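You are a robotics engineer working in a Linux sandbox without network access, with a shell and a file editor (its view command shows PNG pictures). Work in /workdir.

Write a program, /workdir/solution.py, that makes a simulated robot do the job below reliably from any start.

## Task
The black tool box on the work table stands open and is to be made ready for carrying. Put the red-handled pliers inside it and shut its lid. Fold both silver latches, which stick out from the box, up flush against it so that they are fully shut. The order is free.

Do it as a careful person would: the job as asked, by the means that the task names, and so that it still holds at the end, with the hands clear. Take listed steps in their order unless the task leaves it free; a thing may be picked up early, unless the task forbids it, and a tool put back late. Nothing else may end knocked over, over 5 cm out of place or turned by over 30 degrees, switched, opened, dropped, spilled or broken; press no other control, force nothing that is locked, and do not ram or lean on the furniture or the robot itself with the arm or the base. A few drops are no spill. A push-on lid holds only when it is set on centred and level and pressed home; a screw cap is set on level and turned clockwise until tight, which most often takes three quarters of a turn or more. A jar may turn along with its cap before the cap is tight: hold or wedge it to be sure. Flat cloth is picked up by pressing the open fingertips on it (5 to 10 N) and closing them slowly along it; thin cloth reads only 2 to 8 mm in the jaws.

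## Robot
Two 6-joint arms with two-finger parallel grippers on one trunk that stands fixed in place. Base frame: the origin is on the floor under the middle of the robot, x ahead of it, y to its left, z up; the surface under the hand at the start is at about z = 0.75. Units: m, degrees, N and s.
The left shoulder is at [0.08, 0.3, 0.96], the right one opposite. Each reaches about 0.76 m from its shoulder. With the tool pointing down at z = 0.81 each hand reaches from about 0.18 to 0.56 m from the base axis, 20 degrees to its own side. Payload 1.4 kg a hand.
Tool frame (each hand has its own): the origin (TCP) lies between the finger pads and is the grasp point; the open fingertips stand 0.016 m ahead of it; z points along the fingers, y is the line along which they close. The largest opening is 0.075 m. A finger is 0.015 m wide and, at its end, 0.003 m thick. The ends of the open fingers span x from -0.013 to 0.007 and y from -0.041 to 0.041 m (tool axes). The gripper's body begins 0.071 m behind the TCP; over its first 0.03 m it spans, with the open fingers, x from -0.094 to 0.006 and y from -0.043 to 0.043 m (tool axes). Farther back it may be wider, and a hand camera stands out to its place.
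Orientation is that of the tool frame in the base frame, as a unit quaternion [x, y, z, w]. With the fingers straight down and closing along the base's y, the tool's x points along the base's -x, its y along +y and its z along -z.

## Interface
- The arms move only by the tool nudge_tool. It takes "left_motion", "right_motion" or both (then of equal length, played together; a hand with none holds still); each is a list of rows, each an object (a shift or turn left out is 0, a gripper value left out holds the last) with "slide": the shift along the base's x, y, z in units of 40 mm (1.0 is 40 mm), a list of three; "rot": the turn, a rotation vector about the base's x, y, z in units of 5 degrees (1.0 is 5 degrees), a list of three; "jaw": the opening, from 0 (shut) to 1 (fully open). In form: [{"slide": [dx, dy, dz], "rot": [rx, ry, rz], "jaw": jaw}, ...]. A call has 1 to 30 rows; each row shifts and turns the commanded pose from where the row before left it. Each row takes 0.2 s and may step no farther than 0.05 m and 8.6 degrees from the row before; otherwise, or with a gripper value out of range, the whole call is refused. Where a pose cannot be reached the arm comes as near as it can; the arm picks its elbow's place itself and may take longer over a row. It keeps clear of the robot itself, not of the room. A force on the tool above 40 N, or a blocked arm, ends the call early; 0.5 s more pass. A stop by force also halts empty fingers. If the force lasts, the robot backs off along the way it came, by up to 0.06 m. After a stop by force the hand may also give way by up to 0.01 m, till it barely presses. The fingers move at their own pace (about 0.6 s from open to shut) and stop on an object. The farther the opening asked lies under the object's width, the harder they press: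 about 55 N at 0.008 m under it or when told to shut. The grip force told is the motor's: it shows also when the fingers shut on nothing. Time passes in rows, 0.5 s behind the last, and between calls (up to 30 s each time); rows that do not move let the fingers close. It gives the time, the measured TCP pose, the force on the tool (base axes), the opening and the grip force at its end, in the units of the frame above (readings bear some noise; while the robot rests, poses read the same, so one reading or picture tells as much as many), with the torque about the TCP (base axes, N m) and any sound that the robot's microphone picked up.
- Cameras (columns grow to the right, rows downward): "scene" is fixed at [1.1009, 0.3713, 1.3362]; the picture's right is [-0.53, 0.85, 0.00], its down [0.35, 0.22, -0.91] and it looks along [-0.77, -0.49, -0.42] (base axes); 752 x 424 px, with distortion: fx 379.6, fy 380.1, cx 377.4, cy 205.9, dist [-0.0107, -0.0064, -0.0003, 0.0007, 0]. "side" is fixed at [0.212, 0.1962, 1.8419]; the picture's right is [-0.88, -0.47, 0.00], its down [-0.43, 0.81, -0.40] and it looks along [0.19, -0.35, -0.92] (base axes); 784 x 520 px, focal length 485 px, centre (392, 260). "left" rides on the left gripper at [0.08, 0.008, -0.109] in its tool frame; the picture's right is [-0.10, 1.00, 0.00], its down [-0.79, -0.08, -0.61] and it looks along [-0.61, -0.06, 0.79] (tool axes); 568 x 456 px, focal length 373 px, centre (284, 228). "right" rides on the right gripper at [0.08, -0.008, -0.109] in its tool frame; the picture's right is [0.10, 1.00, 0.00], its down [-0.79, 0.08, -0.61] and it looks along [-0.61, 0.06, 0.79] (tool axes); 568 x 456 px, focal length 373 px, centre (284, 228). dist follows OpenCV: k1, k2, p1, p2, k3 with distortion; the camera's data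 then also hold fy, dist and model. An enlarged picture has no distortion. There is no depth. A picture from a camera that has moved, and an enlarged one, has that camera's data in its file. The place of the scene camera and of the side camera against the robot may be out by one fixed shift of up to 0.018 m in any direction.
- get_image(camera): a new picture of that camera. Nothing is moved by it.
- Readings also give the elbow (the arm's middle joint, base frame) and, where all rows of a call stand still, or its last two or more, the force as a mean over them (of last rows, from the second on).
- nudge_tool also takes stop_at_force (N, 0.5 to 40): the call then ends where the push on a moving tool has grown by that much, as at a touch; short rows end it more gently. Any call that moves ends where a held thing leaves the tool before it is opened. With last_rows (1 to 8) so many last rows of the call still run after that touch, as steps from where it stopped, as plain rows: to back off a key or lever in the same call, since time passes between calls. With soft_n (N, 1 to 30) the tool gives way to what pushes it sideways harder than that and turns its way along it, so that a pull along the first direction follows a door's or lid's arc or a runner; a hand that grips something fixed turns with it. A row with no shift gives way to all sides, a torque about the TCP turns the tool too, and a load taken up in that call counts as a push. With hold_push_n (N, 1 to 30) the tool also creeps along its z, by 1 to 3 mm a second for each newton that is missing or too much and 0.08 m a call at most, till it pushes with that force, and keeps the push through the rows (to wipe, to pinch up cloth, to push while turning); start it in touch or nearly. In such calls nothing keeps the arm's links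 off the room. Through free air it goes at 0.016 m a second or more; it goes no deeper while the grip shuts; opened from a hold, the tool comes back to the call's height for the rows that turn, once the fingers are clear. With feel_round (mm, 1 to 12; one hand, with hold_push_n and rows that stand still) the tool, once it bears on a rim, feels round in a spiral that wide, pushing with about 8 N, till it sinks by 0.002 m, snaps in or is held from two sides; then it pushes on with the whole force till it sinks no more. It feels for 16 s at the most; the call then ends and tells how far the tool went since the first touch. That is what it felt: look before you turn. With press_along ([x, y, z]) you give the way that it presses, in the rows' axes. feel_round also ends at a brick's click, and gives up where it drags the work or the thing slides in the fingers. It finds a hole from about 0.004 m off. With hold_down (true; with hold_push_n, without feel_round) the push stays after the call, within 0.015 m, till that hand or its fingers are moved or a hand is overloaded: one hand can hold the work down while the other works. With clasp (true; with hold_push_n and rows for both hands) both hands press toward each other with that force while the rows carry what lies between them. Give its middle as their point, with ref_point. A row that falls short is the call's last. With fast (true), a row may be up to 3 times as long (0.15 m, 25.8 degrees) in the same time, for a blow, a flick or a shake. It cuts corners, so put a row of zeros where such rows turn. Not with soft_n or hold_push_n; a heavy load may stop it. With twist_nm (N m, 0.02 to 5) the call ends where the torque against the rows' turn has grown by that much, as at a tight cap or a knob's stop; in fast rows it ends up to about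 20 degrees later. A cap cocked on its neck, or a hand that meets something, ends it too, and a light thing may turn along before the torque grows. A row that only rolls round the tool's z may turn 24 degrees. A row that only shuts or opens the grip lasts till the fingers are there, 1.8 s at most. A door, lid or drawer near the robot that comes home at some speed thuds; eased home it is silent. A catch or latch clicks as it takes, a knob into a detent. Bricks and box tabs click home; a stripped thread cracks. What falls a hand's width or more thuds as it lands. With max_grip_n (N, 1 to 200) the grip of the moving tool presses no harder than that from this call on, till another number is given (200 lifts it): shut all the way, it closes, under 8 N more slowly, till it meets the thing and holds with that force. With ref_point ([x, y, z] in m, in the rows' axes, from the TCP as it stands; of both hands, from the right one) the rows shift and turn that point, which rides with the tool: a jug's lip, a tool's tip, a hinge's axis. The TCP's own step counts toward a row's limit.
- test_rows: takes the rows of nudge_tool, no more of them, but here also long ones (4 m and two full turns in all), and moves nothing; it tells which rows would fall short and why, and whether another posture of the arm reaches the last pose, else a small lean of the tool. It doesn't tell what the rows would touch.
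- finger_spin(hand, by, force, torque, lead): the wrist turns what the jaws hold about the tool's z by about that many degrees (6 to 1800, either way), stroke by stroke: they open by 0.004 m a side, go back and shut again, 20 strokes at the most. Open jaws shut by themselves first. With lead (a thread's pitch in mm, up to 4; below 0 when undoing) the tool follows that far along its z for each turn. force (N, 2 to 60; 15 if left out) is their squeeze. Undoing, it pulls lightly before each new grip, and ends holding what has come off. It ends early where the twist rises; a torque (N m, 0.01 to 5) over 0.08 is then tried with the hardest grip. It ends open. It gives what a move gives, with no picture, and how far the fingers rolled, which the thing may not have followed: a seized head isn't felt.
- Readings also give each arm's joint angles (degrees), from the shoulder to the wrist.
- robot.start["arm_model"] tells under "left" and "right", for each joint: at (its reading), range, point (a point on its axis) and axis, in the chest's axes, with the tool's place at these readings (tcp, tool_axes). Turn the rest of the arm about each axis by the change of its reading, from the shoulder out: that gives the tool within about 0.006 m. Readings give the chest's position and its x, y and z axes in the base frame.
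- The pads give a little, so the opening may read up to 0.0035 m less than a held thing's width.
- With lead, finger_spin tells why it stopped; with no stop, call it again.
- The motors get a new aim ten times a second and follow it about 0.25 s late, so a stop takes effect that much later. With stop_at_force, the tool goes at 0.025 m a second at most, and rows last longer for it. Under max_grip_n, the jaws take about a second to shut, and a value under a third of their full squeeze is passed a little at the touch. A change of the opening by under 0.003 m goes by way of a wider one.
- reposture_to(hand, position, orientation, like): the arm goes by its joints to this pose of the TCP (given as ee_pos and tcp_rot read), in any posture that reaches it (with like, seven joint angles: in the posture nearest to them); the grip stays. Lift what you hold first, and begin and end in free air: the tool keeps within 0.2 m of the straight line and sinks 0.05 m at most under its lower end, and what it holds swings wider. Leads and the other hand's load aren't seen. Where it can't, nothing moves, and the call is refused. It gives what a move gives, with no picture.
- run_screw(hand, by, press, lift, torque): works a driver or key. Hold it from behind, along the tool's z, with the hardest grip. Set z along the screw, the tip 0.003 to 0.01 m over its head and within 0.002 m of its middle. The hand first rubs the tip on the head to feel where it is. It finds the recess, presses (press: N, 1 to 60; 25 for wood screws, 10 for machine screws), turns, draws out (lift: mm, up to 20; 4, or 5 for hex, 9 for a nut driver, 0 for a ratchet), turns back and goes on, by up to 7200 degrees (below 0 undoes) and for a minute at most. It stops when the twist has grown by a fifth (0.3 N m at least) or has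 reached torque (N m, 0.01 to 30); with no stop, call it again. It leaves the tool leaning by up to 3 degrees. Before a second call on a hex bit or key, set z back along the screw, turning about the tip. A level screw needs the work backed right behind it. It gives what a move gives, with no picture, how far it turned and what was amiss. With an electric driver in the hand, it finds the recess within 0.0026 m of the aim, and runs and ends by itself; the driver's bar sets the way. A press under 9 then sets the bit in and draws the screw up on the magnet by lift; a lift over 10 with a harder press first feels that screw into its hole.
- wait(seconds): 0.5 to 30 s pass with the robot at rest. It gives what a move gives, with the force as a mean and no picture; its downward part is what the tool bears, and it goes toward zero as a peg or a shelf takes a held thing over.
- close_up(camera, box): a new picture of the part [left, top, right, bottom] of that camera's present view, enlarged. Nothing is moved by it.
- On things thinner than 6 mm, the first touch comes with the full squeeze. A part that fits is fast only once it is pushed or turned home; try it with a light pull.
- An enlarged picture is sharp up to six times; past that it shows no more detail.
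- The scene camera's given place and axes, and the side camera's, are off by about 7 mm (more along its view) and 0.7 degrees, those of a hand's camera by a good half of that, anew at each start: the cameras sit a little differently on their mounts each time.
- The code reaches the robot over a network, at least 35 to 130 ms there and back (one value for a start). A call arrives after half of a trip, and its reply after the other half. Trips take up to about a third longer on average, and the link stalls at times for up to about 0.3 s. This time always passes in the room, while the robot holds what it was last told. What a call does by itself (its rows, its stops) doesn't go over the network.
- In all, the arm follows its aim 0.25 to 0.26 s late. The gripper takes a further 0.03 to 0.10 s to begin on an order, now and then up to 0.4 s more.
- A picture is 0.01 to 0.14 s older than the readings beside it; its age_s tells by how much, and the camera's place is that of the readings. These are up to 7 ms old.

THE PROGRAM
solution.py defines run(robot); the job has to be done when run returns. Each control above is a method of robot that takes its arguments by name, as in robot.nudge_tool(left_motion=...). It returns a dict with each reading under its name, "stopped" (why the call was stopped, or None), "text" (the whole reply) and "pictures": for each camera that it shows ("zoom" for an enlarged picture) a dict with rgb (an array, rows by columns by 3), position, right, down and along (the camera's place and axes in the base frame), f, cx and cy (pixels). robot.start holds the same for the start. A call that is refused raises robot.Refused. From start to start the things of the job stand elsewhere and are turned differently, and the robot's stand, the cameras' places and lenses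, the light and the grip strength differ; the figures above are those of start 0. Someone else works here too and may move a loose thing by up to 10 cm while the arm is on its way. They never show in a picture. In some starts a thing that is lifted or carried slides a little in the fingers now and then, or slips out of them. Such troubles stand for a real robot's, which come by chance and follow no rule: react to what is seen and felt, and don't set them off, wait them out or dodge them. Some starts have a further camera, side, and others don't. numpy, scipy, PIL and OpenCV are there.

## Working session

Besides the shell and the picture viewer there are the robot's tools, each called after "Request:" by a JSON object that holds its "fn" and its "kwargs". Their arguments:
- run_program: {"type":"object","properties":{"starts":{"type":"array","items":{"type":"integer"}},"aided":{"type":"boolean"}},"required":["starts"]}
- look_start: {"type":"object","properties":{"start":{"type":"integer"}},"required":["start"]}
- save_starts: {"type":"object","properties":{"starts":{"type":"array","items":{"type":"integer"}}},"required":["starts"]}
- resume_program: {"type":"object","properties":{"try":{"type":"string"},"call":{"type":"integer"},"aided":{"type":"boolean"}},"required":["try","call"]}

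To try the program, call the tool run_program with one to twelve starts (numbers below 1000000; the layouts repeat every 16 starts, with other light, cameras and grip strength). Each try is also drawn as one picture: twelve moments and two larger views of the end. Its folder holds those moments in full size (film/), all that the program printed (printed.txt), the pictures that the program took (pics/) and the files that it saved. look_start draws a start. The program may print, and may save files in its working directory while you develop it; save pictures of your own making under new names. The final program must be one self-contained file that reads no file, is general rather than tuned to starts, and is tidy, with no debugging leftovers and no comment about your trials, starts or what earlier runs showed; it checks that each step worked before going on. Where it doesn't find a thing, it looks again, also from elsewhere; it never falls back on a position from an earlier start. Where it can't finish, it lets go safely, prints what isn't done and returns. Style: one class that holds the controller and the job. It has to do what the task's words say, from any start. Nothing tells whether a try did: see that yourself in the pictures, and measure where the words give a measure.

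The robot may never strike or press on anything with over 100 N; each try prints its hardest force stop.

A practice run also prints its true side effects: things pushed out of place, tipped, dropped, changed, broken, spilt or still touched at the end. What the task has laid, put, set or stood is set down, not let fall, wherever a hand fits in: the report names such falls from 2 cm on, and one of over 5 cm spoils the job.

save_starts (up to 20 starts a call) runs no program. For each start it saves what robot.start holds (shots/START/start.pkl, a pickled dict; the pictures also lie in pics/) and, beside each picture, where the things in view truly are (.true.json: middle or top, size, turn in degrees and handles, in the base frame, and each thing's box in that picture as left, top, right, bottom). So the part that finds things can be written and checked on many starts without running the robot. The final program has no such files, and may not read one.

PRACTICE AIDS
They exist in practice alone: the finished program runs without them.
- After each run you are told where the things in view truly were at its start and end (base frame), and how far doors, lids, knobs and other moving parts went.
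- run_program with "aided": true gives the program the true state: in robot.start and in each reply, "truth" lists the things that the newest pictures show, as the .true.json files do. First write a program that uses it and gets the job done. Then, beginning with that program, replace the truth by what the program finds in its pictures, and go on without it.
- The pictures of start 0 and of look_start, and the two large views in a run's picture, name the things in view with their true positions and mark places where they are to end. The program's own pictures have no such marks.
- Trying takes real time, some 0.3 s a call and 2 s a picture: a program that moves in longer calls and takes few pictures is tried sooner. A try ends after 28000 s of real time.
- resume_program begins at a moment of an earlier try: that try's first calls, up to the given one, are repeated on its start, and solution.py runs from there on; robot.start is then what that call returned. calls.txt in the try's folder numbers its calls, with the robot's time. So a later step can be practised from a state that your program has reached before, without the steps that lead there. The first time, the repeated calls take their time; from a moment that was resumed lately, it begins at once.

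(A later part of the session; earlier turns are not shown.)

```bash
cd /workdir; sed -n 420,830p main.py
```

```text
            rotation = np.degrees(to_vector(goal @ inv(self.aim[side]))[3:])
            count = int(max(norm(slide) / pace, norm(rotation) / min(7.0, 400 * pace))) + 1
            rows += [{"slide": (slide / count / 0.04).tolist(), "rot": (rotation / count / 5).tolist(),
                      "jaw": float(self.jaw[side] / OPEN)}] * count
            self.aim[side] = goal
        for first in range(0, len(rows), 30):
            self.play(side, rows[first:first + 30], final=first + 30 >= len(rows))

    def play(self, side, rows, final=True, **options):
        """Sends one call. If it is stopped, the commanded pose starts anew from about where the tool is.

        An outstretched arm that merely hangs below the end of its move is reported as blocked; that is no mishap.
        """
        try:
            self.reading = self.robot.nudge_tool(**{side + "_motion": rows}, **options)
            trouble = self.reading["stopped"] or ("out of reach" in self.reading["text"] and "a pose is out of reach")
        except self.robot.Refused as refusal:
            trouble = f"a move was refused ({refusal})"
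        if trouble:
            sagging = (final and "blocked" in trouble and f"row {len(rows)} " in trouble
                       and self.read_pose(side)[Z, 3] < self.aim[side][Z, 3]
                       and norm(self.reading[side + "_force"]) < BUMP)
            self.aim[side] = self.read_pose(side)
            self.adrift.add(side)
            if not sagging:
                self.trim[side] = np.zeros(3)
                raise RuntimeError(f"{side} hand: {trouble}")

    def restate_aim(self, side):
        """Commands the aim outright, in free air, so that the next rows count from a known pose."""
        position, orientation = self.aim[side][:3, 3], Rotation.from_matrix(self.aim[side][:3, :3]).as_quat()
        try:
            self.reading = self.robot.reposture_to(hand=side, position=position.tolist(),
                                                   orientation=orientation.tolist(),
                                                   like=self.reading[side + "_joint angles"])
        except self.robot.Refused:
            return
        if self.reading["stopped"]:
            self.aim[side] = self.read_pose(side)
        else:
            self.adrift.remove(side)

    def grip(self, side, opening, force=200):
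        """Opens or shuts the fingers and returns the width that they reach."""
        self.jaw[side] = opening
        self.play(side, [{"jaw": float(opening / OPEN)}] * 4, max_grip_n=force)
        return self.reading[side + "_grip_width"]

    def release(self, side):
        self.grip(side, min(OPEN, self.reading[side + "_grip_width"] + 0.018))

    def miss(self, side, pose):
        """From the tool to where it should be."""
        return pose[:3, 3] - self.tool(side)[:3, 3]

    def settle(self, side, pose, within=0.002, most=0.02):
        """Offsets the commands till the soft arm has come to the pose; the offset stays."""
        for _ in range(4):
            miss = self.miss(side, pose)
            if norm(miss) < within:
                return
            self.trim[side] = self.trim[side] + 0.8 * miss
            self.trim[side] *= min(1.0, most / norm(self.trim[side]))
            self.move(side, pose, pace=0.01)

    def sink(self, side, pose):
        """Goes down to the pose in short steps; False if the hand comes to bear on something first."""
        way = self.miss(side, pose)
        for rest in np.linspace(1, 0, int(norm(way) / 0.014) + 2)[1:]:
            self.move(side, shift(*(-rest * way)) @ pose, pace=0.015)
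            if self.reading[side + "_force"][Z] > BUMP:
                return False
        return True

    def touch_down(self, side, pose, depth, give):
        """Lowers the command from the pose, by depth at most, till the tool bears hard or stays behind by give."""
        lowest, moving = self.tool(side)[Z, 3], 0.0
        for sunk in np.arange(0.004, depth, 0.004):
            if self.reading[side + "_force"][Z] > BUMP:
                return
            self.move(side, shift(z=-sunk) @ pose, pace=0.01)
            if self.tool(side)[Z, 3] < lowest - 0.0015:
                lowest, moving = self.tool(side)[Z, 3], sunk
            elif sunk - moving > give:
                return

    def travel(self, side, pose, jaw=None, pace=0.04):
        """Goes through free air, above the things on the table, by way of other postures if need be."""
        jaw = self.jaw[side] if jaw is None else jaw
        ends, widest = np.array([self.joints(side), self.inverse(side, pose)[0]]), max(jaw, self.jaw[side])

        def clearances(joints):
            return np.stack([self.clearance(side, joints, widest, self.solids(floor=floor), load=self.load[side])
                             for floor in (0.0, CLUTTER)], -1)

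        end_gaps, thirds = clearances(ends), np.linspace(*ends, 4)
        for spread, count in ((0, 1), (8, 40), (16, 80), (30, 160), (45, 320), (25, 640)):
            corners = np.tile(thirds, (count, 1, 1))
            scatter = self.rng.normal(size=(count, 1, 6)) + 0.5 * self.rng.normal(size=(count, 2, 6))
            corners[:, 1:3] += np.radians(spread) * scatter * (0.7, 1, 1, 1, 0.7, 0.7)
            corners = corners[(self.joint_room(side, corners[:, 1:3]) > (5 if spread else 0)).all(1)]
            routes = np.concatenate([np.linspace(corners[:, k], corners[:, k + 1], 9, axis=1)[:, 1:]
                                     for k in range(3)], 1)
            away = norm(routes[:, :, None, :4] - ends[:, :4], axis=-1, keepdims=True)
            needed = np.minimum((end_gaps + 0.04 * away).min(2), 0.035) - 0.004
            gaps = clearances(routes)
            cost = norm(np.diff(corners, axis=1), axis=-1).sum(1) + 100 * np.maximum(0.05 - gaps, 0).mean((1, 2))
            cost[(gaps < needed).any((1, 2))] = np.inf
            if np.isfinite(cost).any():
                best = corners[np.argmin(cost)]
                steps = [np.linspace(a, b, int(abs(b - a).max() / np.radians(5)) + 2)[1:]
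                         for a, b in zip(best, best[1:])]
                self.trim[side] = np.zeros(3)
                self.move(side, self.forward(side, np.vstack(steps)), jaw, pace)
                if side in self.adrift and self.load[side] is None:
                    self.restate_aim(side)
                return
        raise RuntimeError(f"{side} hand: no clear way through the air")

    @property
    def free_hands(self):
        return [side for side in SIDES if side not in self.drawn]

    def rest_pose(self, side):
        """Close to the shoulder and off to the hand's own side."""
        heading = 35 if side == "left" else -35
        return shift(*self.shoulder[side]) @ turn(Z, heading) @ shift(0.27, 0, 0.05) @ leaning(0, 15)

    def park(self, side):
        if side in self.free_hands and norm(self.miss(side, self.rest_pose(side))) > 0.02:
            self.travel(side, self.rest_pose(side))

    def back_off(self, side):
        """Draws the hand out of a tight place in short straight moves."""
        self.trim[side] = np.zeros(3)
        ways = np.array(grid(*[(-1, 0, 1)] * 3))[..., 0].T
        for _ in range(6):
            tool, joints = self.tool(side), self.joints(side)
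            free = self.clearance(side, joints, self.jaw[side], self.solids(floor=CLUTTER), load=self.load[side])
            if free > 0.015:
                return
            steps = np.vstack([ways[ways.any(1) & (ways[:, Z] >= 0)], -tool[:3, Z]])
            steps = steps / norm(steps, axis=1)[:, None]
            reach = steps[:, None] * np.linspace(0.01, 0.04, 4)[:, None]
            paths = shift(*np.moveaxis(reach, -1, 0)) @ tool
            joints, room = self.inverse(side, paths)
            gaps = self.clearance(side, joints, self.jaw[side], self.solids(), load=self.load[side])
            merit = np.minimum(gaps, 0.03).mean(1) + 0.006 * (steps[:, Z] - steps @ tool[:3, Z]) - (room.min(1) < 1)
            self.move(side, paths[np.argmax(merit)], pace=0.012)

    def search(self, build, bounds, sides=SIDES, jaw=OPEN, touch=(), angles=None, load=None, least=0.004):
        """Breeds the tool path with the most joint room and clearance for its cost: (merit, side, path) or None.

        build turns columns of values within bounds into paths and their costs.
        touch (as a list) and angles may differ from one pose of the paths to the next.
        The other arm is taken to be parked; one that holds the lid, from the third pose on.
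        """
        low, high = np.transpose(bounds)
        plans = []
        for side in sides:
            values = self.rng.uniform(low, high, (15000, len(low)))
            parents, merits = values[:0], np.zeros(0)
            for generation in range(16):
                paths, cost = build(*values.T[..., None])
                joints, room = self.inverse(side, paths)
                outward = np.degrees(joints[..., 0].mean(1)) * (1 if side == "left" else -1)
                room = np.min([room.min(1), 60 - outward, 55 - np.degrees(abs(np.diff(joints, axis=1)).max((1, 2)))], 0)
                merit = np.minimum(room, 14) / 14 - 0.3 * np.maximum(5 - room, 0) - cost[:, 0] + 1.5
                if generation:
                    kept = np.flatnonzero(merit > merits[-1])[:200]
                elif room.max() > -10:
                    kept = np.argsort(-np.minimum(room, 6), kind="stable")[:1200]
                else:
                    break
                gap = np.min([self.clearance(side, joints[kept, k], jaw,
                                             self.solids(None if angles is None else angles[k]),
                                             touch[k] if isinstance(touch, list) else touch, load,
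                                             parked=k > 1 or other(side) in self.free_hands)
                              for k in range(paths.shape[1])], 0)
                merit[kept] -= 75 * np.maximum(0.02 - gap, 0) + 200 * np.maximum(least + 0.002 - gap, 0)
                plans += [(merit[i], side, paths[i]) for i in kept[(room[kept] > 4) & (gap > least)]]
                parents, merits = np.vstack([parents, values[kept]]), np.r_[merits, merit[kept]]
                fittest = np.argsort(-merits)[:20]
                parents, merits = parents[fittest], merits[fittest]
                a, b, c = self.rng.choice(parents, (3, 800))
                scatter = 0.1 * 0.75**generation * (high - low) * self.rng.normal(size=a.shape)
                values = np.clip(a + self.rng.uniform(0, 0.8, (len(a), 1)) * (b - c) + scatter, low, high)
        return best_of(plans)

    # ------------------------------------------------------------------ pictures

    @staticmethod
    def given_pose(picture):
        pose = shift(*picture["position"])
        axes = np.transpose([picture["right"], picture["down"], picture["along"]])
        pose[:3, :3] = Rotation.from_matrix(axes).as_matrix()
        return pose

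    def take_picture(self, camera):
        picture = dict(self.robot.get_image(camera=camera)["pictures"][camera])
        picture.update(name=camera, given=self.given_pose(picture))
        if camera in SIDES:
            picture["joints"] = self.read_joints(camera)
        picture["light"] = cv2.GaussianBlur(np.log(picture["rgb"].astype(np.float32).mean(2) + 12), (0, 0), 0.7)
        return picture

    def camera_pose(self, picture, state=None):
        """The camera's true pose."""
        state, name, pose = self.state if state is None else state, picture["name"], picture["given"]
        if name in SIDES:
            joints, mount = picture["joints"], self.lens_mounts[name]
            bend = inv(self.forward(name, joints)) @ self.forward(name, joints + state[ROWS[name + " arm"]])
            pose = shift(*self.shoulder_error(name, state)) @ pose @ inv(mount) @ bend @ mount
        return pose @ to_pose(state[ROWS[name]])

    @staticmethod
    def project(picture, points):
        """The pixels (column, row) of points in the camera's frame, and which of them lie in the picture."""
        depth = np.maximum(points[..., Z], 1e-3)
        x, y = np.clip(points[..., X] / depth, -1.6, 1.6), np.clip(points[..., Y] / depth, -1.6, 1.6)
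        if "dist" in picture:
            k1, k2, p1, p2, k3 = picture["dist"]
            r = x * x + y * y
            gain = 1 + r * (k1 + r * (k2 + r * k3))
            x, y = x * gain + 2 * p1 * x * y + p2 * (r + 2 * x * x), y * gain + p1 * (r + 2 * y * y) + 2 * p2 * x * y
        u, v = picture["f"] * x + picture["cx"] - 0.5, picture.get("fy", picture["f"]) * y + picture["cy"] - 0.5
        height, width = picture["rgb"].shape[:2]
        return np.stack([u, v], -1), (depth > 0.03) & (u > 3) & (u < width - 4) & (v > 3) & (v < height - 4)

    @staticmethod
    def unblocked(points, eye, solids=((), (), ()), balls=None):
        """Which points (n, 3) can be seen from the eye, past the solids and the balls."""
        free = np.ones(len(points), bool)
        for frame, half, name in zip(*solids):
            if name == "table":
                continue
            start = (points - frame[:3, 3]) @ frame[:3, :3]
            way = (eye - frame[:3, 3]) @ frame[:3, :3] - start + 1e-12
            a, b = (0.0003 - half - start) / way, (half - 0.0003 - start) / way
            enter, leave = np.minimum(a, b).max(1), np.maximum(a, b).min(1)
            free &= (leave < np.maximum(enter, 0.004 / norm(way, axis=1))) | (enter > 1)
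        if balls is not None:
            centres, radii = balls[0] - eye, balls[1] + 0.004
            far = norm(centres, axis=1) > radii + 0.02
            centres, radii = centres[far], radii[far]
            distance = norm(points - eye, axis=1)[:, None]
            along = np.clip((points - eye) @ centres.T / distance, 0, distance)
            nearest = (centres**2).sum(1) - 2 * along * ((points - eye) @ centres.T / distance) + along**2
            free &= (nearest > radii**2).all(1)
        return free

    def robot_balls(self):
        centres, radii = zip(*(self.arm_balls(side) for side in SIDES))
        return np.vstack(centres), np.concatenate(radii)

    def viewpoint(self, side, points, groups, near=None, bearing=None):
        """A tool pose from which the hand's camera sees most of the points, from many of their groups.

        It is sought around the joint angles near, else all over the space in front of the arm.
        With a bearing, the camera is to be close to the points and on that side of them.
        """
        if near is None:
            inward = -1 if side == "left" else 1
            joints = np.radians(self.rng.uniform((-45, -25, 45, 20, -35, -70), (45, 45, 125, 85, 35, 70), (1500, 6)))
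            joints[:, 0] += np.radians(15) * inward
            effort = 0.03 * norm(joints - self.joints(side), axis=1)
        else:
            joints = near + np.radians(self.rng.normal(size=(1500, 6)) * self.rng.uniform(3, 25, (1500, 1)))
            effort = 0.35 * norm(joints - near, axis=1)
        lens, mount = self.lenses[side], self.lens_mounts[side]
        cameras = self.forward(side, joints) @ mount
        fingers = FINGER_BALLS + (0, self.jaw[side] / 2, 0, 0)
        hand = np.vstack([fingers, fingers * (1, -1, 1, 1), HAND_BALLS])
        hand = place(inv(mount), hand[:, :3]), hand[:, 3]
        local = place(inv(cameras), points)
        framed = self.project(lens, local * (1.1, 1.1, 1))[1] & (norm(local, axis=-1) < 0.65)
        if bearing is not None:
            rays = cameras[:, :3, 3] - points.mean(0)
            effort += 0.8 * (1 - rays @ bearing / norm(rays, axis=1) / norm(bearing)) + 0.5 * norm(rays, axis=1)
        promise = framed.mean(1) * (self.joint_room(side, joints) > 6)
        order = np.argsort(effort - promise)[:400]
        order = order[promise[order] > 0]
        gaps = self.clearance(side, joints[order], OPEN, self.solids(floor=CLUTTER), load=self.load[side])
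        order, solids, merits = order[gaps > 0.04], self.solids(), []
        for i in order[:120]:
            seen = framed[i] & self.unblocked(points, cameras[i, :3, 3], solids)
            seen &= self.unblocked(local[i], np.zeros(3), balls=hand)
            merits.append(np.sqrt(np.bincount(groups, seen)).sum())
        if not merits or max(merits) == 0:
            raise RuntimeError(f"{side} hand: no place to look from")
        return self.forward(side, joints[order[np.argmax(np.array(merits) / max(merits) - effort[order[:120]])]])

    # ------------------------------------------------------------------ finding the box

    @staticmethod
    def edge_maps(picture, reach):
        """For each of 12 directions, how surely a straight edge runs that way within reach pixels."""
        if ("edges", reach) not in picture:
            down, right = np.gradient(cv2.GaussianBlur(picture["light"], (0, 0), 0.8))
            maps = []
            for angle in np.arange(12) * np.pi / 12:
                cos, sin = np.cos(angle), np.sin(angle)
                a, b = np.meshgrid(np.arange(-7, 8), np.arange(-7, 8))
                line = np.exp(-((a * cos + b * sin) / 6) ** 2 - ((b * cos - a * sin) / 0.8) ** 2).astype(np.float32)
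                across = abs(cv2.filter2D(np.float32(down * cos - right * sin), -1, line / line.sum()))
                along = cv2.filter2D(np.float32(abs(right * cos + down * sin)), -1, line / line.sum())
                edge = np.clip(across / 0.02, 0, 1) * np.clip(1.5 - 3 * along / (across + 1e-4), 0, 1)
                edge = cv2.dilate(edge, np.ones((reach, reach), np.uint8))
                maps.append(cv2.GaussianBlur(edge, (0, 0), 0.4 * reach + 0.4))
            picture["edges", reach] = np.array(maps)
        return picture["edges", reach]

    def edge_support(self, picture, views, points, steps, reach):
        """How well edges of the picture follow the model's, for poses of the box in the camera's frame."""
        maps = self.edge_maps(picture, reach)
        pixels, framed = self.project(picture, place(views, points))
        way = self.project(picture, place(views, points + steps))[0] - pixels
        direction = np.rint(np.arctan2(way[..., 1], way[..., 0]) * 12 / np.pi).astype(int) % 12
        u, v = np.moveaxis(np.rint(pixels * framed[..., None]).astype(int), -1, 0)
        weight = np.minimum(norm(way, axis=-1), 8) * framed
        return ((maps[direction, v, u] - 0.3) * weight).sum(-1)

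    def edges_in_sight(self, picture, view, angles):
        """Which edge points the camera should see, with the box at that pose in its frame."""
        camera, points = self.camera_pose(picture), self.edges(angles)[0]
        solids = self.solids(angles, camera @ view)
        framed = self.project(picture, place(view, points))[1]
        return framed & self.unblocked(place(camera @ view, points), camera[:3, 3], solids, self.robot_balls())

    def fit_box(self, picture, view, angles):
        """Fits the box's pose in the camera's frame and its parts' angles to the nearest edges."""
        along = np.arange(-4.0, 5.0)
        damping = np.diag([4e4] * 3 + [1e3] * 3 + [1e2 if 0 < angles[LID] < WIDE_OPEN[LID] else 1e12] + [1e2] * 2)
        for radius in (6, 5, 4, 3, 2, 2):
            seen = self.edges_in_sight(picture, view, angles)
            points, steps = (values[seen] for values in self.edges(angles))
            pixels = self.project(picture, place(view, points))[0]
            tangent = self.project(picture, place(view, points + steps))[0] - pixels
            length = norm(tangent, axis=1) + 1e-9
            tangent /= length[:, None]
            normal = tangent[:, ::-1] * (1, -1)
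            across = np.arange(-radius - 1, radius + 1.1, 0.5)
            probes = (pixels[:, None, None] + across[:, None, None] * normal[:, None, None]
                      + along[:, None] * tangent[:, None, None])
            rows_and_columns = [probes[..., 1], probes[..., 0]]
            profile = map_coordinates(picture["light"], rows_and_columns, order=1, mode="nearest").mean(2)
            slope = abs(profile[:, 2:] - profile[:, :-2])
            peak = slope[:, 1:-1] * (slope[:, 1:-1] >= np.maximum(slope[:, 2:], slope[:, :-2]))
            strength, across = np.clip(peak / 0.07, 0, 1) * (peak > 0.018), across[2:-2]
            nearest = np.argmax(strength * np.exp(-(across / radius) ** 2), 1)
            targets = pixels + across[nearest, None] * normal
            strength, length = strength[np.arange(len(nearest)), nearest], np.minimum(length, 8)

            def misfit(change):
                swung = self.edges(angles + np.r_[0, np.degrees(change[6:])])[0][seen]
                return ((self.project(picture, place(view @ to_pose(change[:6]), swung))[0] - targets) * normal).sum(1)

            change = np.zeros(9)
            error = misfit(change)
            slopes = np.transpose([misfit(step) - error for step in 1e-5 * np.eye(9)]) / 1e-5
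            for _ in range(3):
                weight = strength * length / 8 / (1 + ((error + slopes @ change) / (0.3 * radius + 0.3)) ** 2)
                information = slopes.T @ (slopes * weight[:, None])
                change = -np.linalg.solve(information + damping, slopes.T @ (weight * error))
            view = view @ to_pose(change[:6])
            angles = np.clip(angles + np.r_[0, np.degrees(change[6:])], 0, WIDE_OPEN)
        fitting = (abs(error + slopes @ change) < 1.2) * np.minimum(2 * strength, 1) * length
        fitted, expected = (np.bincount(self.edge_part[seen], values, 4) for values in (fitting, length))
        return {"view": view, "angles": angles, "information": information[:6, :6], "fitted": fitted,
                "expected": expected, "support": fitted.sum() - 0.5 * expected.sum()}

    def guesses_nearby(self, picture, angles):
        """The likeliest poses of the box in the camera's frame, within the estimate's uncertainty."""
        view, slopes = self.predict(picture, self.state)
        spread = slopes @ self.covariance @ slopes.T + np.diag([0.002] * 3 + [0.003] * 3) ** 2
        seen = self.edges_in_sight(picture, view, angles)
        points, steps = (values[seen] for values in self.edges(angles))
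        changes = np.zeros((1, 6))
        for scale, reach, kept in ((1.3, 9, 30), (0.5, 7, 12), (0.2, 3, 3)):
            scatter = scale * self.rng.multivariate_normal(np.zeros(6), spread, 2400)
            changes = np.vstack([changes, scatter + np.resize(changes, scatter.shape)])
            support = self.edge_support(picture, view @ to_pose(changes), points, steps, reach)
            changes = changes[np.argsort(-support)[:kept]]
        return [view, *(view @ to_pose(changes))]

    def guesses_anywhere(self, picture, angles):
        """The likeliest poses of the box in the camera's frame, from all over the table."""
        poses = grid(np.arange(0.3, 0.82, 0.016), np.arange(-0.55, 0.55, 0.016), np.arange(-110, 111, 5))
        x, y, yaw = (column[:, 0] for column in poses)
        views = inv(self.camera_pose(picture)) @ shift(x, y, self.state[0, Z]) @ turn(Z, yaw)
        middles = np.array([(a, b, 0.02) for a in (-0.05, 0.05) for b in (-0.15, -0.05, 0.05, 0.15)])
        middles = np.vstack([middles, place(self.part_pose(LID, angles[LID]), middles + (0, 0, RIM + 0.01))])
        pixels, framed = self.project(picture, place(views, middles))
        u, v = np.moveaxis(np.rint(pixels * framed[..., None]).astype(int), -1, 0)
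        dark = picture["light"] < np.log(110)
        plausible = np.flatnonzero(((dark[v, u] & framed).sum(1) >= 0.75 * framed.sum(1)) & (framed.mean(1) > 0.4))
        points, steps = self.edges(angles)
        support = np.zeros(len(plausible))
        for first in range(0, len(plausible), 3000):
            batch = plausible[first:first + 3000]
            support[first:first + 3000] = self.edge_support(picture, views[batch], points[::7], steps[::7], 9)
        chosen = []
        for i in plausible[np.argsort(-support)[:1500]]:
            apart = (np.hypot(x[i] - x[j], y[i] - y[j]) > 0.03 or abs(yaw[i] - yaw[j]) > 8 for j in chosen)
            if len(chosen) < 40 and all(apart):
                chosen.append(i)
        guesses = []
        for view in views[chosen]:
            seen = self.edges_in_sight(picture, view, angles)
            for scale, reach in ((1.0, 7), (0.4, 3)):
                near = view @ to_pose(scale * self.rng.normal(size=(300, 6)) * (0.01, 0.01, 0.008, 0.025, 0.025, 0.04))
```

```bash
cd /workdir; sed -n 830,1290p main.py
```

```text
                near = view @ to_pose(scale * self.rng.normal(size=(300, 6)) * (0.01, 0.01, 0.008, 0.025, 0.025, 0.04))
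                support = self.edge_support(picture, near, points[seen][::2], steps[seen][::2], reach)
                view = near[np.argmax(support)]
            guesses.append((support.max(), view))
        return [view for _, view in sorted(guesses, key=lambda guess: -guess[0])[:5]]

    def first_covariance(self):
        """The state's uncertainty at the outset, where an arm's joint errors turn the tool but hardly shift it."""
        box = np.r_[1.0, 1.0, 0.015, np.radians([2.0, 2.0, 180.0])]
        hand_camera = np.r_[0.002, 0.002, 0.003, np.radians([0.4] * 3)]
        fixed_camera = np.r_[0.01, 0.01, 0.013, np.radians([0.6] * 3)]
        causes = np.diag(np.ravel([box, JOINT_ERRORS, JOINT_ERRORS, hand_camera, hand_camera,
                                   fixed_camera, fixed_camera, np.full(6, 0.005)]))
        for k, side in enumerate(SIDES):
            joints, arm, shoulder = self.read_joints(side), 6 * ROWS[side + " arm"], 6 * ROWS["shoulders"] + 3 * k
            shifts = (self.forward(side, joints + np.diag(JOINT_ERRORS)) - self.forward(side, joints))[:, :3, 3]
            causes[shoulder:shoulder + 3, arm:arm + 6] = -shifts.T
        return causes @ causes.T

    def predict(self, picture, state):
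        """The box's pose in the camera's frame, and how it changes with the state."""
        def view(values):
            return inv(self.camera_pose(picture, values)) @ self.box_from(values[0])

        expected = view(state)
        changes = 1e-5 * np.eye(state.size).reshape(-1, *state.shape)
        return expected, np.transpose([to_vector(inv(expected) @ view(state + change)) for change in changes]) / 1e-5

    def loosen(self, row, spread):
        """Adds uncertainty to six values of the state."""
        index = 6 * ROWS[row] + np.arange(6)
        self.covariance[index, index] += np.square(spread)

    def box_may_have_slid(self, distance):
        self.loosen("box", (distance, distance, 0, 0, 0, 5 * distance))

    def fuse(self, picture, fit, limit=np.inf):
        """Takes a fit into the estimate by an iterated Kalman step; False if it is too far off for that."""
        noise = inv(fit["information"] / 6 + np.eye(6)) + np.diag([0.001] * 3 + [0.002] * 3) ** 2
        state = self.state
        for _ in range(3):
            view, slopes = self.predict(picture, state)
            surprise = to_vector(inv(view) @ fit["view"]) + slopes @ (state - self.state).ravel()
            spread = slopes @ self.covariance @ slopes.T + noise
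            gain = self.covariance @ slopes.T @ inv(spread)
            state = self.state + (gain @ surprise).reshape(state.shape)
        if surprise @ np.linalg.solve(spread, surprise) > limit:
            return False
        self.state, self.covariance = state, self.covariance - gain @ spread @ gain.T
        return True

    def observe(self, picture, anywhere=False, lids=()):
        """Fits the box to a picture and, if it fits well, brings the estimate up to date.

        lids are other angles to which the lid may have gone. A hand's camera that shows the box far from
        where it should be is believed only when a further look bears it out.
        """
        name = picture["name"]
        if name in SIDES:
            way = norm(picture["joints"] - self.last_look[name])
            self.loosen(name + " arm", np.radians(np.full(6, 0.1 + 0.2 * np.sqrt(way))))
            self.last_look[name] = picture["joints"]
        guesses = self.guesses_anywhere if anywhere else self.guesses_nearby
        fits = [self.fit_box(picture, view, angles)
                for angles in self.lid_stages(list({self.angles[LID], *lids})) for view in guesses(picture, angles)]
        fit = max(fits, key=lambda fit: fit["support"], default=None)
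        needed = 0.72 if anywhere else 0.6
        if not fit or fit["expected"].sum() < 500 or fit["fitted"].sum() < needed * fit["expected"].sum():
            return None
        if anywhere:
            box = self.camera_pose(picture) @ fit["view"]
            self.state[0, [0, 1, 5]] = box[X, 3], box[Y, 3], np.arctan2(box[Y, X], box[X, X])
            self.box_may_have_slid(0.1)
        if not self.fuse(picture, fit, limit=30):
            if name in SIDES:
                self.loosen(name + " arm", JOINT_ERRORS / 2)
                return None
            self.box_may_have_slid(0.05)
            self.fuse(picture, fit)
        self.box_found = True
        if lids or fit["fitted"][LID] > max(150, 0.6 * fit["expected"][LID]):
            self.angles[LID] = round(fit["angles"][LID], 1)
        return fit

    def scan_angles(self, part, pictures):
        """The angle at which the edges of the lid or a latch meet most edges of the pictures."""
        candidates = np.arange(0, WIDE_OPEN[part] + 1, 2.5)
        support = np.zeros(len(candidates))
        for picture in pictures:
            view = inv(self.camera_pose(picture)) @ self.box
            for i, angle in enumerate(candidates):
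                angles = np.where(np.arange(4) == part, angle, self.angles)
                seen = self.edges_in_sight(picture, view, angles) & (self.edge_part == part)
                points, steps = (values[seen] for values in self.edges(angles))
                support[i] += self.edge_support(picture, view, points, steps, 5 if part == LID else 3)
        return candidates[np.argmax(support)]

    def measure_lid(self, pictures):
        """The lid's angle, by fits of the whole box: shut or wide open, unless an angle between fits clearly better."""
        angles, merits, ends = [], [], np.array([0.0, WIDE_OPEN[LID]])
        for stage in self.lid_stages([self.angles[LID], *ends, self.scan_angles(LID, pictures)]):
            fits = [self.fit_box(picture, inv(self.camera_pose(picture)) @ self.box, stage) for picture in pictures]
            angle = max(fits, key=lambda fit: fit["fitted"][LID])["angles"][LID]
            near = ends[abs(ends - angle) < 2.5]
            angles.append(near[0] if near.size else angle)
            merits.append(sum(fit["support"] - (0 if near.size else 0.04) * fit["expected"].sum() for fit in fits))
        return angles[np.argmax(merits)]

    def find_box(self, lid_moved=False):
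        """Looks for the box with the fixed cameras, and with the hands' if these do not show it."""
        pictures = [self.take_picture(camera) for camera in self.fixed_cameras]
        lids = (0.0, WIDE_OPEN[LID], self.scan_angles(LID, pictures)) if lid_moved else ()
        if not (self.box_found and any([self.observe(picture, lids=lids) for picture in pictures])):
            lids = (0.0, WIDE_OPEN[LID]) if self.box_found else ()
            first = next((picture for picture in pictures if self.observe(picture, True, lids)), None)
            if first is None:
                self.scout_for_box(lids)
            for picture in pictures:
                if picture is not first:
                    self.observe(picture)
        if lid_moved:
            self.angles[LID] = self.measure_lid(pictures)

    def scout_for_box(self, lids):
        """Looks over the table with the hands' cameras."""
        for heading in (0, -25, 25):
            for side in self.free_hands:
                inward = (heading - 30) * (1 if side == "left" else -1)
                self.travel(side, shift(*self.shoulder[side]) @ turn(Z, inward) @ shift(0.24, 0, 0.13) @ leaning(0, 25))
                found = self.observe(self.take_picture(side), True, lids)
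                self.park(side)
                if found:
                    return
        raise RuntimeError("the tool box was not found")

    def sight_box(self, side, before=None):
        """Looks at the box with a hand's camera, if possible from a posture like that of the pose before."""
        for attempt in range(4):
            near = self.inverse(side, before)[0] if before is not None and attempt < 2 else None
            self.travel(side, self.viewpoint(side, place(self.box, self.edges(self.angles)[0]), self.edge_number, near))
            picture = self.take_picture(side)
            if self.observe(picture, lids=() if attempt < 2 else (0.0, WIDE_OPEN[LID])):
                return picture
            self.box_may_have_slid(0.005)
            self.find_box()
        raise RuntimeError(f"the {side} hand's camera does not find the box")

    # ------------------------------------------------------------------ finding the pliers

    @staticmethod
    def half_pattern(x, y):
        """Weights over the plane of the pliers' left half: for red on its handle, for steel, and for neither around."""
        def beside(line):
            along, across = np.transpose(line)
            offset = y - np.interp(x, along, across)
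            return np.hypot(x - np.clip(x, along[0], along[-1]), offset), offset * x < 0

        off_handle, (off_steel, outside) = beside(HANDLE)[0], beside(STEEL)
        red = 1.0 * (off_handle < 0.006) - 0.55 * ((off_handle > 0.009) & (off_handle < 0.019))
        around_steel = (off_steel > 0.008) & (off_steel < 0.016) & outside & (abs(x) > 0.014)
        steel = 0.6 * (off_steel < 0.004) - 0.55 * around_steel
        return np.float32(red), np.float32(steel)

    def pattern_points(self, step):
        """Points (x, y) of the left half's pattern, and the weights for red and for steel of them and their twins."""
        x, y = np.meshgrid(np.arange(-0.146, 0.054, step), np.arange(-0.03, 0.042, step))
        weights = np.array(self.half_pattern(x, y))
        used = weights.any(0)
        return np.c_[x[used], y[used]], np.tile(weights[:, used], 2)

    def plane_view(self, picture, plane, x, y):
        """Redness, brightness and visibility of points (x, y) on a plane."""
        camera = self.camera_pose(picture)
        points = place(plane, np.stack([x.ravel(), y.ravel(), 0 * x.ravel()], 1)).reshape(*x.shape, 3)
        pixels, framed = self.project(picture, place(inv(camera), points))
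        coarse = points[::3, ::3]
        free = self.unblocked(coarse.reshape(-1, 3), camera[:3, 3], self.solids(), self.robot_balls())
        free = np.kron(free.reshape(coarse.shape[:2]), np.ones((3, 3), bool))[:x.shape[0], :x.shape[1]]
        rgb = cv2.remap(np.float32(picture["rgb"]), np.float32(pixels), None, cv2.INTER_LINEAR)
        return np.float32([*tints(rgb), free]) * framed

    def match_pliers(self, picture, plane, half):
        """The best matches for the pliers on a plane, within half (x, y) of its origin."""
        cell = 0.003 if max(half) > 0.2 else 0.002
        x, y = np.meshgrid(*(np.arange(-h - 0.14, h + 0.14, cell) for h in half))
        maps = self.plane_view(picture, plane, x, y)
        a, b = np.meshgrid(*[np.arange(-round(0.146 / cell), round(0.146 / cell) + 1) * cell] * 2)
        left, right = np.zeros((2, 60) + x.shape, np.float32)
        for step, heading in enumerate(np.radians(np.arange(0, 360, 6))):
            along, across = a * np.cos(heading) + b * np.sin(heading), b * np.cos(heading) - a * np.sin(heading)
            for responses, sign in ((left, 1), (right, -1)):
                for image, weights in zip(maps, self.half_pattern(along, sign * across)):
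                    responses[step] += cv2.filter2D(image, -1, weights, borderType=cv2.BORDER_CONSTANT)
        best = np.max([(np.roll(left, spread, 0) + right).max(0) for spread in range(7)], 0)
        matches = []
        for _ in range(3):
            i = np.unravel_index(np.argmax(best), best.shape)
            best[np.hypot(x - x[i], y - y[i]) < 0.05] = -np.inf
            totals = [np.roll(left[:, i[0], i[1]], spread) + right[:, i[0], i[1]] for spread in range(7)]
            spread, step = np.unravel_index(np.argmax(totals), (7, 60))
            guess = 1000 * x[i], 1000 * y[i], 6 * step - 3 * spread, 6 * spread
            matches.append(moved(self.refine_match(maps, (x[0, 0], y[0, 0]), cell, guess), plane))
        return matches

    def refine_match(self, maps, corner, cell, guess):
        """Refines a guess (x and y in mm, heading, spread) on the maps of a plane, and scores it; 1 is a full match."""
        half, weights = self.pattern_points(0.0015)
        soft = [cv2.GaussianBlur(image, (0, 0), 0.0016 / cell) for image in maps[:2]]

        def pliers(values):
            return Pliers(shift(values[0] / 1000, values[1] / 1000) @ turn(Z, values[2]), np.clip(values[3], 0, 40))

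        def sample(images, values):
            cells = (outline(pliers(values), half)[:, :2] - corner) / cell
            return np.array([map_coordinates(image, cells.T[::-1], order=1) for image in images])

        best = minimize(lambda values: -(sample(soft, values) * weights).sum(), guess, method="Nelder-Mead",
                        options={"initial_simplex": guess + 3 * np.eye(5, 4), "xatol": 0.2, "fatol": 1}).x
        red, bright, free = sample(maps, best)
        shown, whole = (np.maximum(red, free) * np.maximum(weights, 0)).sum(), np.maximum(weights, 0).sum()
        score = (red @ weights[0] + bright @ weights[1]) / max(shown, 0.4 * whole)
        return pliers(best)._replace(score=score, shown=shown / whole)

    def fit_pliers(self, looks, centre):
        """The pliers, however they lie around the centre (x, y), that match best in looks (picture, camera's pose).

        Their score is that in the third best picture.
        """
        half, weights = self.pattern_points(0.004)
        maps = [cv2.GaussianBlur(np.dstack(tints(picture["rgb"])), (0, 0),
                                 0.002 * picture["f"] / norm(camera[:3, 3] - (*centre, self.table)))
                for picture, camera in looks]

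        def pliers(x, y, z, heading, pitch, roll, spread):
            return Pliers(shift(x, y, z) @ turn(Z, heading) @ turn(Y, pitch) @ turn(X, roll) @ shift(0.08), spread)

        def sample(points):
            for (picture, camera), image in zip(looks, maps):
                pixels, framed = self.project(picture, place(inv(camera), points))
                u, v = np.moveaxis(np.rint(pixels * framed[..., None]).astype(int), -1, 0)
                yield image[v, u] * framed[..., None]

        def scores(values):
            points = outline(pliers(*values), half)
            sums = [(colours * weights.T).sum((-1, -2)) for colours in sample(points)]
            return sums / np.maximum(weights, 0).sum() - 20 * np.maximum(self.table - points[..., Z].min(-1), 0)

        low = np.r_[centre - 0.16, self.table, -270, -90, -90, 0]
        high = np.r_[centre + 0.16, self.table + 0.16, 270, 90, 90, 40]
        values = self.rng.uniform(low, high, (400000, 7))
        redness = sum(colours[:, 0] for colours in sample(values[:, :3]))
        values = values[np.argsort(-redness)[:4000]]
        values = values[np.argsort(-scores(values.T).sum(0))[:120]]
        best = differential_evolution(lambda values: -scores(values).sum(0), list(zip(low, high)), init=values,
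                                      strategy="randtobest1bin", maxiter=80, tol=0.002, recombination=0.9,
                                      polish=False, vectorized=True, updating="deferred", seed=self.rng).x
        return pliers(*best)._replace(score=np.sort(scores(best))[-3], shown=1.0)

    def spot_pliers(self, picture, near=None, raised=0.0):
        """The best match for the pliers on the table or in the box, anywhere or near where they were."""
        if near and self.aloft(near):
            return self.match_pliers(picture, near.pose, (0.03, 0.03))[0]
        centre, half = ((0.42, 0.0), (0.3, 0.55)) if near is None else (middle(near)[:2], (0.11, 0.11))
        matches = self.match_pliers(picture, shift(*centre, self.table + PLIERS_MIDDLE + raised), half)
        if near is None or any(map(self.in_box, [near, *matches])):
            inside = self.match_pliers(picture, self.box @ shift(z=PLIERS_MIDDLE), (0.01, 0.1))
            matches = [match for match in matches if not self.in_box(match)] + inside
        heading = np.zeros(3) if near is None else near.pose[:3, X]
        return max(matches, key=lambda match: match.score * np.sqrt(match.shown) + 0.06 * match.pose[:3, X] @ heading)

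    def in_box(self, pliers):
        """Whether the pliers lie between the box's walls and below its rim."""
        return bool((abs(place(inv(self.box), outline(pliers))) < (DEPTH + 0.01, LENGTH + 0.01, RIM)).all())

    def aloft(self, pliers):
        """Whether the pliers are anywhere but flat on the table or on the box's floor."""
        return outline(pliers)[:, Z].max() > self.table + 0.04

    def laid_flat(self, pliers):
        """The pliers as they would lie on the table right under where they are."""
        heading = np.degrees(np.arctan2(pliers.pose[Y, X], pliers.pose[X, X]))
        pose = shift(*middle(pliers)[:2], self.table + PLIERS_MIDDLE) @ turn(Z, heading) @ shift(-PLIERS_BALANCE)
        return pliers._replace(pose=pose)

    def inspect_pliers(self, side, pliers, before=None):
        """Looks from close by for the pliers that are thought to be there; returns them or None."""
        x, y = grid(np.linspace(-0.14, 0.06, 9), (-0.04, -0.02, 0.02, 0.04))
        for _ in range(0 if self.aloft(pliers) else 3):
            near = None if before is None else self.inverse(side, before)[0]
            points = place(pliers.pose, np.hstack([x, y, 0 * x]))
            self.travel(side, self.viewpoint(side, points, np.arange(len(x)), near, bearing=(0, 0, 1)))
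            picture = self.take_picture(side)
            self.observe(picture)
            seen = self.spot_pliers(picture, pliers)
            if not likely(seen):
                break
            if sure(seen) or seen.score > 0.68 and seen.shown > 0.4 and norm(middle(seen) - middle(pliers)) < 0.02:
                return seen
            pliers, before = seen, None
        return self.triangulate_pliers(side, middle(pliers)[:2])

    def triangulate_pliers(self, side, centre):
        """Looks from several sides for pliers that may lean on something or lie on top of it; returns them or None."""
        points = np.hstack(grid(*[(-0.08, -0.03, 0.03, 0.08)] * 2, (0.02, 0.1))) + (*centre, self.table)
        x, y = (centre - self.shoulder[side][:2]) / norm(centre - self.shoulder[side][:2])
        looks = []
        for bearing in ((-y, x, 1.2), (y, -x, 1.2), (-x, -y, 1.2)):
            self.travel(side, self.viewpoint(side, points, np.arange(len(points)), bearing=bearing))
            for picture in map(self.take_picture, [side] if looks else [side, *self.fixed_cameras]):
                self.observe(picture)
                looks.append((picture, inv(self.box) @ self.camera_pose(picture)))
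        pliers = self.fit_pliers([(picture, self.box @ camera) for picture, camera in looks], centre)
        if pliers.score < 0.3:
            return None
        return pliers if self.aloft(pliers) else self.laid_flat(pliers)

    def survey(self):
        """Yields pictures of the table and the box's floor: first the fixed cameras', then the hands'."""
        for side in SIDES:
            self.park(side)
        for camera in self.fixed_cameras:
            yield self.take_picture(camera)
        x, y = grid(np.arange(0.12, 0.7, 0.035), np.arange(-0.55, 0.56, 0.035))
        points = np.hstack([x, y, 0 * x + self.table + 0.02])
        distance = {side: norm((points - self.shoulder[side])[:, :2], axis=1) for side in SIDES}
        unseen = np.ones(len(points), bool)
        for _ in range(10):
            wanted = {side: unseen & (distance[side] < np.minimum(0.55, distance[other(side)] + 0.1)) for side in SIDES}
            side = max(reversed(SIDES), key=lambda side: wanted[side].sum())
            if wanted[side].sum() < 6:
                return
            self.park(other(side))
            self.travel(side, self.viewpoint(side, points[wanted[side]], np.arange(wanted[side].sum())))
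            picture = self.take_picture(side)
            self.observe(picture)
            eye = self.camera_pose(picture)
            framed = self.project(picture, place(inv(eye), points) * (1.1, 1.1, 1))[1]
            unseen &= ~(framed & self.unblocked(points, eye[:3, 3], self.solids(), self.robot_balls()))
            yield picture

    def distance_to(self, side, pliers):
        """From a shoulder to the pliers, seen from above."""
        return norm((middle(pliers) - self.shoulder[side])[:2])

    def find_pliers(self):
        """Finds the pliers, where they were last or else anywhere, and makes sure of them from close by."""
        def guesses():
            if self.pliers:
                yield self.pliers
            yield from (match for match in map(self.spot_pliers, self.survey()) if likely(match))

        for guess in guesses():
            side, stowed = min(SIDES, key=lambda side: self.distance_to(side, guess)), self.in_box(guess)
            if stowed or self.distance_to(side, guess) < 0.65:
                self.park(other(side))
                self.pliers = self.inspect_pliers(side, guess) or (guess if stowed and sure(guess) else None)
                if self.pliers:
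                    return
        raise RuntimeError("the pliers were not found")

    # ------------------------------------------------------------------ putting the pliers in

    @staticmethod
    def hold(pitch, lean=0.0, jaw=OPEN):
        """The tool over a point of the pliers, facing their jaws, with its fingertips level with their underside."""
        lift = 0.01 * abs(np.sin(np.radians(pitch))) + jaw / 2 * abs(np.sin(np.radians(lean))) - PLIERS_MIDDLE
        return shift(z=lift) @ leaning(0, pitch, lean) @ FINGERTIP

    def plan_hold(self, side, jaw, places, half=0, ease=None):
        """The best way down to a place along the pliers, or along one half of them: (merit, side, path, jaw) or None.

        A hold to carry them by (with ease) is more upright than one to slide them by.
        """
        def build(along, pitch, lean, skew, flip, slant_x, slant_y):
            heights = np.array([0.13, 0.09, 0.05, 0.012, 0])
            paths = (self.pliers.pose @ turn(Z, -half * self.pliers.spread / 2) @ shift(along, half * HANDLE[1][Y])
                     @ turn(Z, 180 * (flip > 0) + skew)
                     @ shift(slant_x * heights * (heights > 0.02), slant_y * np.maximum(heights - 0.03, 0), heights)
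                     @ self.hold(pitch, lean, jaw))
            cost = 0.012 * abs(pitch) + 0.05 * (abs(lean) + abs(skew)) + 0.5 * np.hypot(slant_x, slant_y) + abs(half)
            if ease:
                cost += 0.07 * abs(lean) + 40 * abs(along - PLIERS_BALANCE) - np.interp(pitch, PITCHES, ease)
            return paths, cost

        upright = ease and not self.aloft(self.pliers)
        limits = np.array((PITCHES[-1], 8, 0, 1, 0.8, 0.6) if upright else (50, 25, 20, 1, 1, 1))
        plan = self.search(build, [places, *zip(-limits, limits)], (side,), jaw, ("table",))
        return plan and (*plan, jaw)

    def plan_grasp(self, sides):
        """The best way to take both handles: (merit, side, path, jaw) or None."""
        places = [along for along in np.arange(-0.075, -0.046, 0.002) if breadth(self.pliers, along - 0.01) < 0.062]
        if not places:
            return None
        for side in set(sides) - set(self.ease):
            loads = [Pliers(inv(shift(PLIERS_BALANCE) @ self.hold(pitch))) for pitch in PITCHES]
            self.ease[side] = [(self.plan_setting_down(side, load) or [-10])[0] for load in loads]
        return best_of(self.plan_hold(side, OPEN, (places[0], places[-1]), ease=self.ease[side]) for side in sides)

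    def plan_tugging(self, sides):
        """The best way to pinch the neck or the jaws, which shuts the pliers, or else one handle."""
        holds = [(min(OPEN, breadth(self.pliers, -0.026) + 0.022), (-0.026, -0.016), 0),
                 (min(OPEN, breadth(self.pliers, 0.026) + 0.022), (0.014, 0.026), 0),
                 (PINCH, (-0.115, -0.07), 1), (PINCH, (-0.115, -0.07), -1)]
        return best_of(self.plan_hold(side, *hold) for side in sides for hold in holds)

    def plan_lifting(self, side, load):
        """The best way up, after a draw sideways if something stands over the pliers: (merit, side, path) or None."""
        tool, outward, share = self.tool(side), turn(Z, np.degrees(self.joints(side)[0])), np.linspace(0, 1, 7)

        def build(x, y, slant_x, slant_y, rearing, swing):
            rise = 0.19 * share
            paths = about(tool, shift(x + slant_x * rise, y + slant_y * rise, 0.012 + rise) @ turn(Z, swing * share)
                          @ outward @ turn(Y, -rearing * share) @ inv(outward)) @ tool
            return paths, 15 * np.hypot(x, y) + 0.5 * np.hypot(slant_x, slant_y) + 0.006 * (abs(rearing) + abs(swing))

        bounds = ((-0.04, 0.1), (-0.05, 0.05), (-0.6, 0.6), (-0.6, 0.6), (-20, 50), (-45, 45))
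        return self.search(build, bounds, (side,), HELD, ("table",), load=load, least=-0.01)

    def plan_setting_down(self, side, load):
        """The best way down into the box for pliers that lie so in the hand: (merit, side, path) or None."""
        way = (self.box[:2, 3] - self.shoulder[side][:2]) @ self.box[:2, :2]
        outward = turn(Z, np.degrees(np.arctan2(way[Y], way[X])))
        heights = np.array([0.23, 0.18, 0.13, 0.09, 0.05, 0.012, 0])

        def build(x, y, roll, tilt, lean, slant_x, slant_y, rearing):
            end = outward @ leaning(0, tilt, lean) @ turn(Z, roll)
            hanging = place(end @ FINGERTIP, outline(load))[..., Z]
            tips = place(end, [(0, -HELD / 2, 0), (0, HELD / 2, 0)])[..., Z]
            lift = np.maximum(PLIERS_MIDDLE - hanging.min(-1), 0.002 - tips.min(-1))
            reared = outward @ turn(Y, -rearing * (heights / heights[0]) ** 2) @ inv(outward) @ end
            paths = self.box @ shift(x + slant_x * heights, y + slant_y * heights, lift + heights) @ reared @ FINGERTIP
            fall = lift + hanging.mean(-1) - PLIERS_MIDDLE
            cost = 25 * fall + 100 * np.maximum(fall - 0.014, 0) + 0.3 * np.hypot(slant_x, slant_y) + 0.005 * rearing
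            return paths, cost

        bounds = ((-0.06, 0.06), (-0.14, 0.14), (-115, 115), (-10, 50), (-30, 30), (-0.7, 0.7), (-0.9, 0.9), (0, 45))
        return self.search(build, bounds, (side,), HELD + 0.012, ("floor", "table"), load=load)

    def pick_up(self):
        """Grasps the pliers and lifts them; returns the hand, or None if they had to be shut or slid first."""
        sides = [side for side in SIDES if self.distance_to(side, self.pliers) < 0.6]
        plan = self.plan_grasp(sides) or self.plan_tugging(sides)
        if not plan:
            self.obstacles.clear()
            raise RuntimeError("no hand can get at the pliers")
        side, above = plan[1], plan[2][0]
        self.park(other(side))
        self.sight_box(side, above)
        self.pliers = self.inspect_pliers(side, self.pliers, above)
        if not self.pliers:
            raise RuntimeError("the pliers are no longer where they were")
        grasping = self.plan_grasp([side])
        plan = grasping or self.plan_tugging([side])
        if not plan:
            raise RuntimeError(f"the {side} hand cannot get at the pliers")
        width = self.seize(*plan[1:])
        if grasping and abs(width - HELD) > 0.012:
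            self.grip(side, OPEN)
            raise RuntimeError("the pliers were not caught by both handles")
        in_hand = inv(self.tool(side)) @ self.pliers.pose
```

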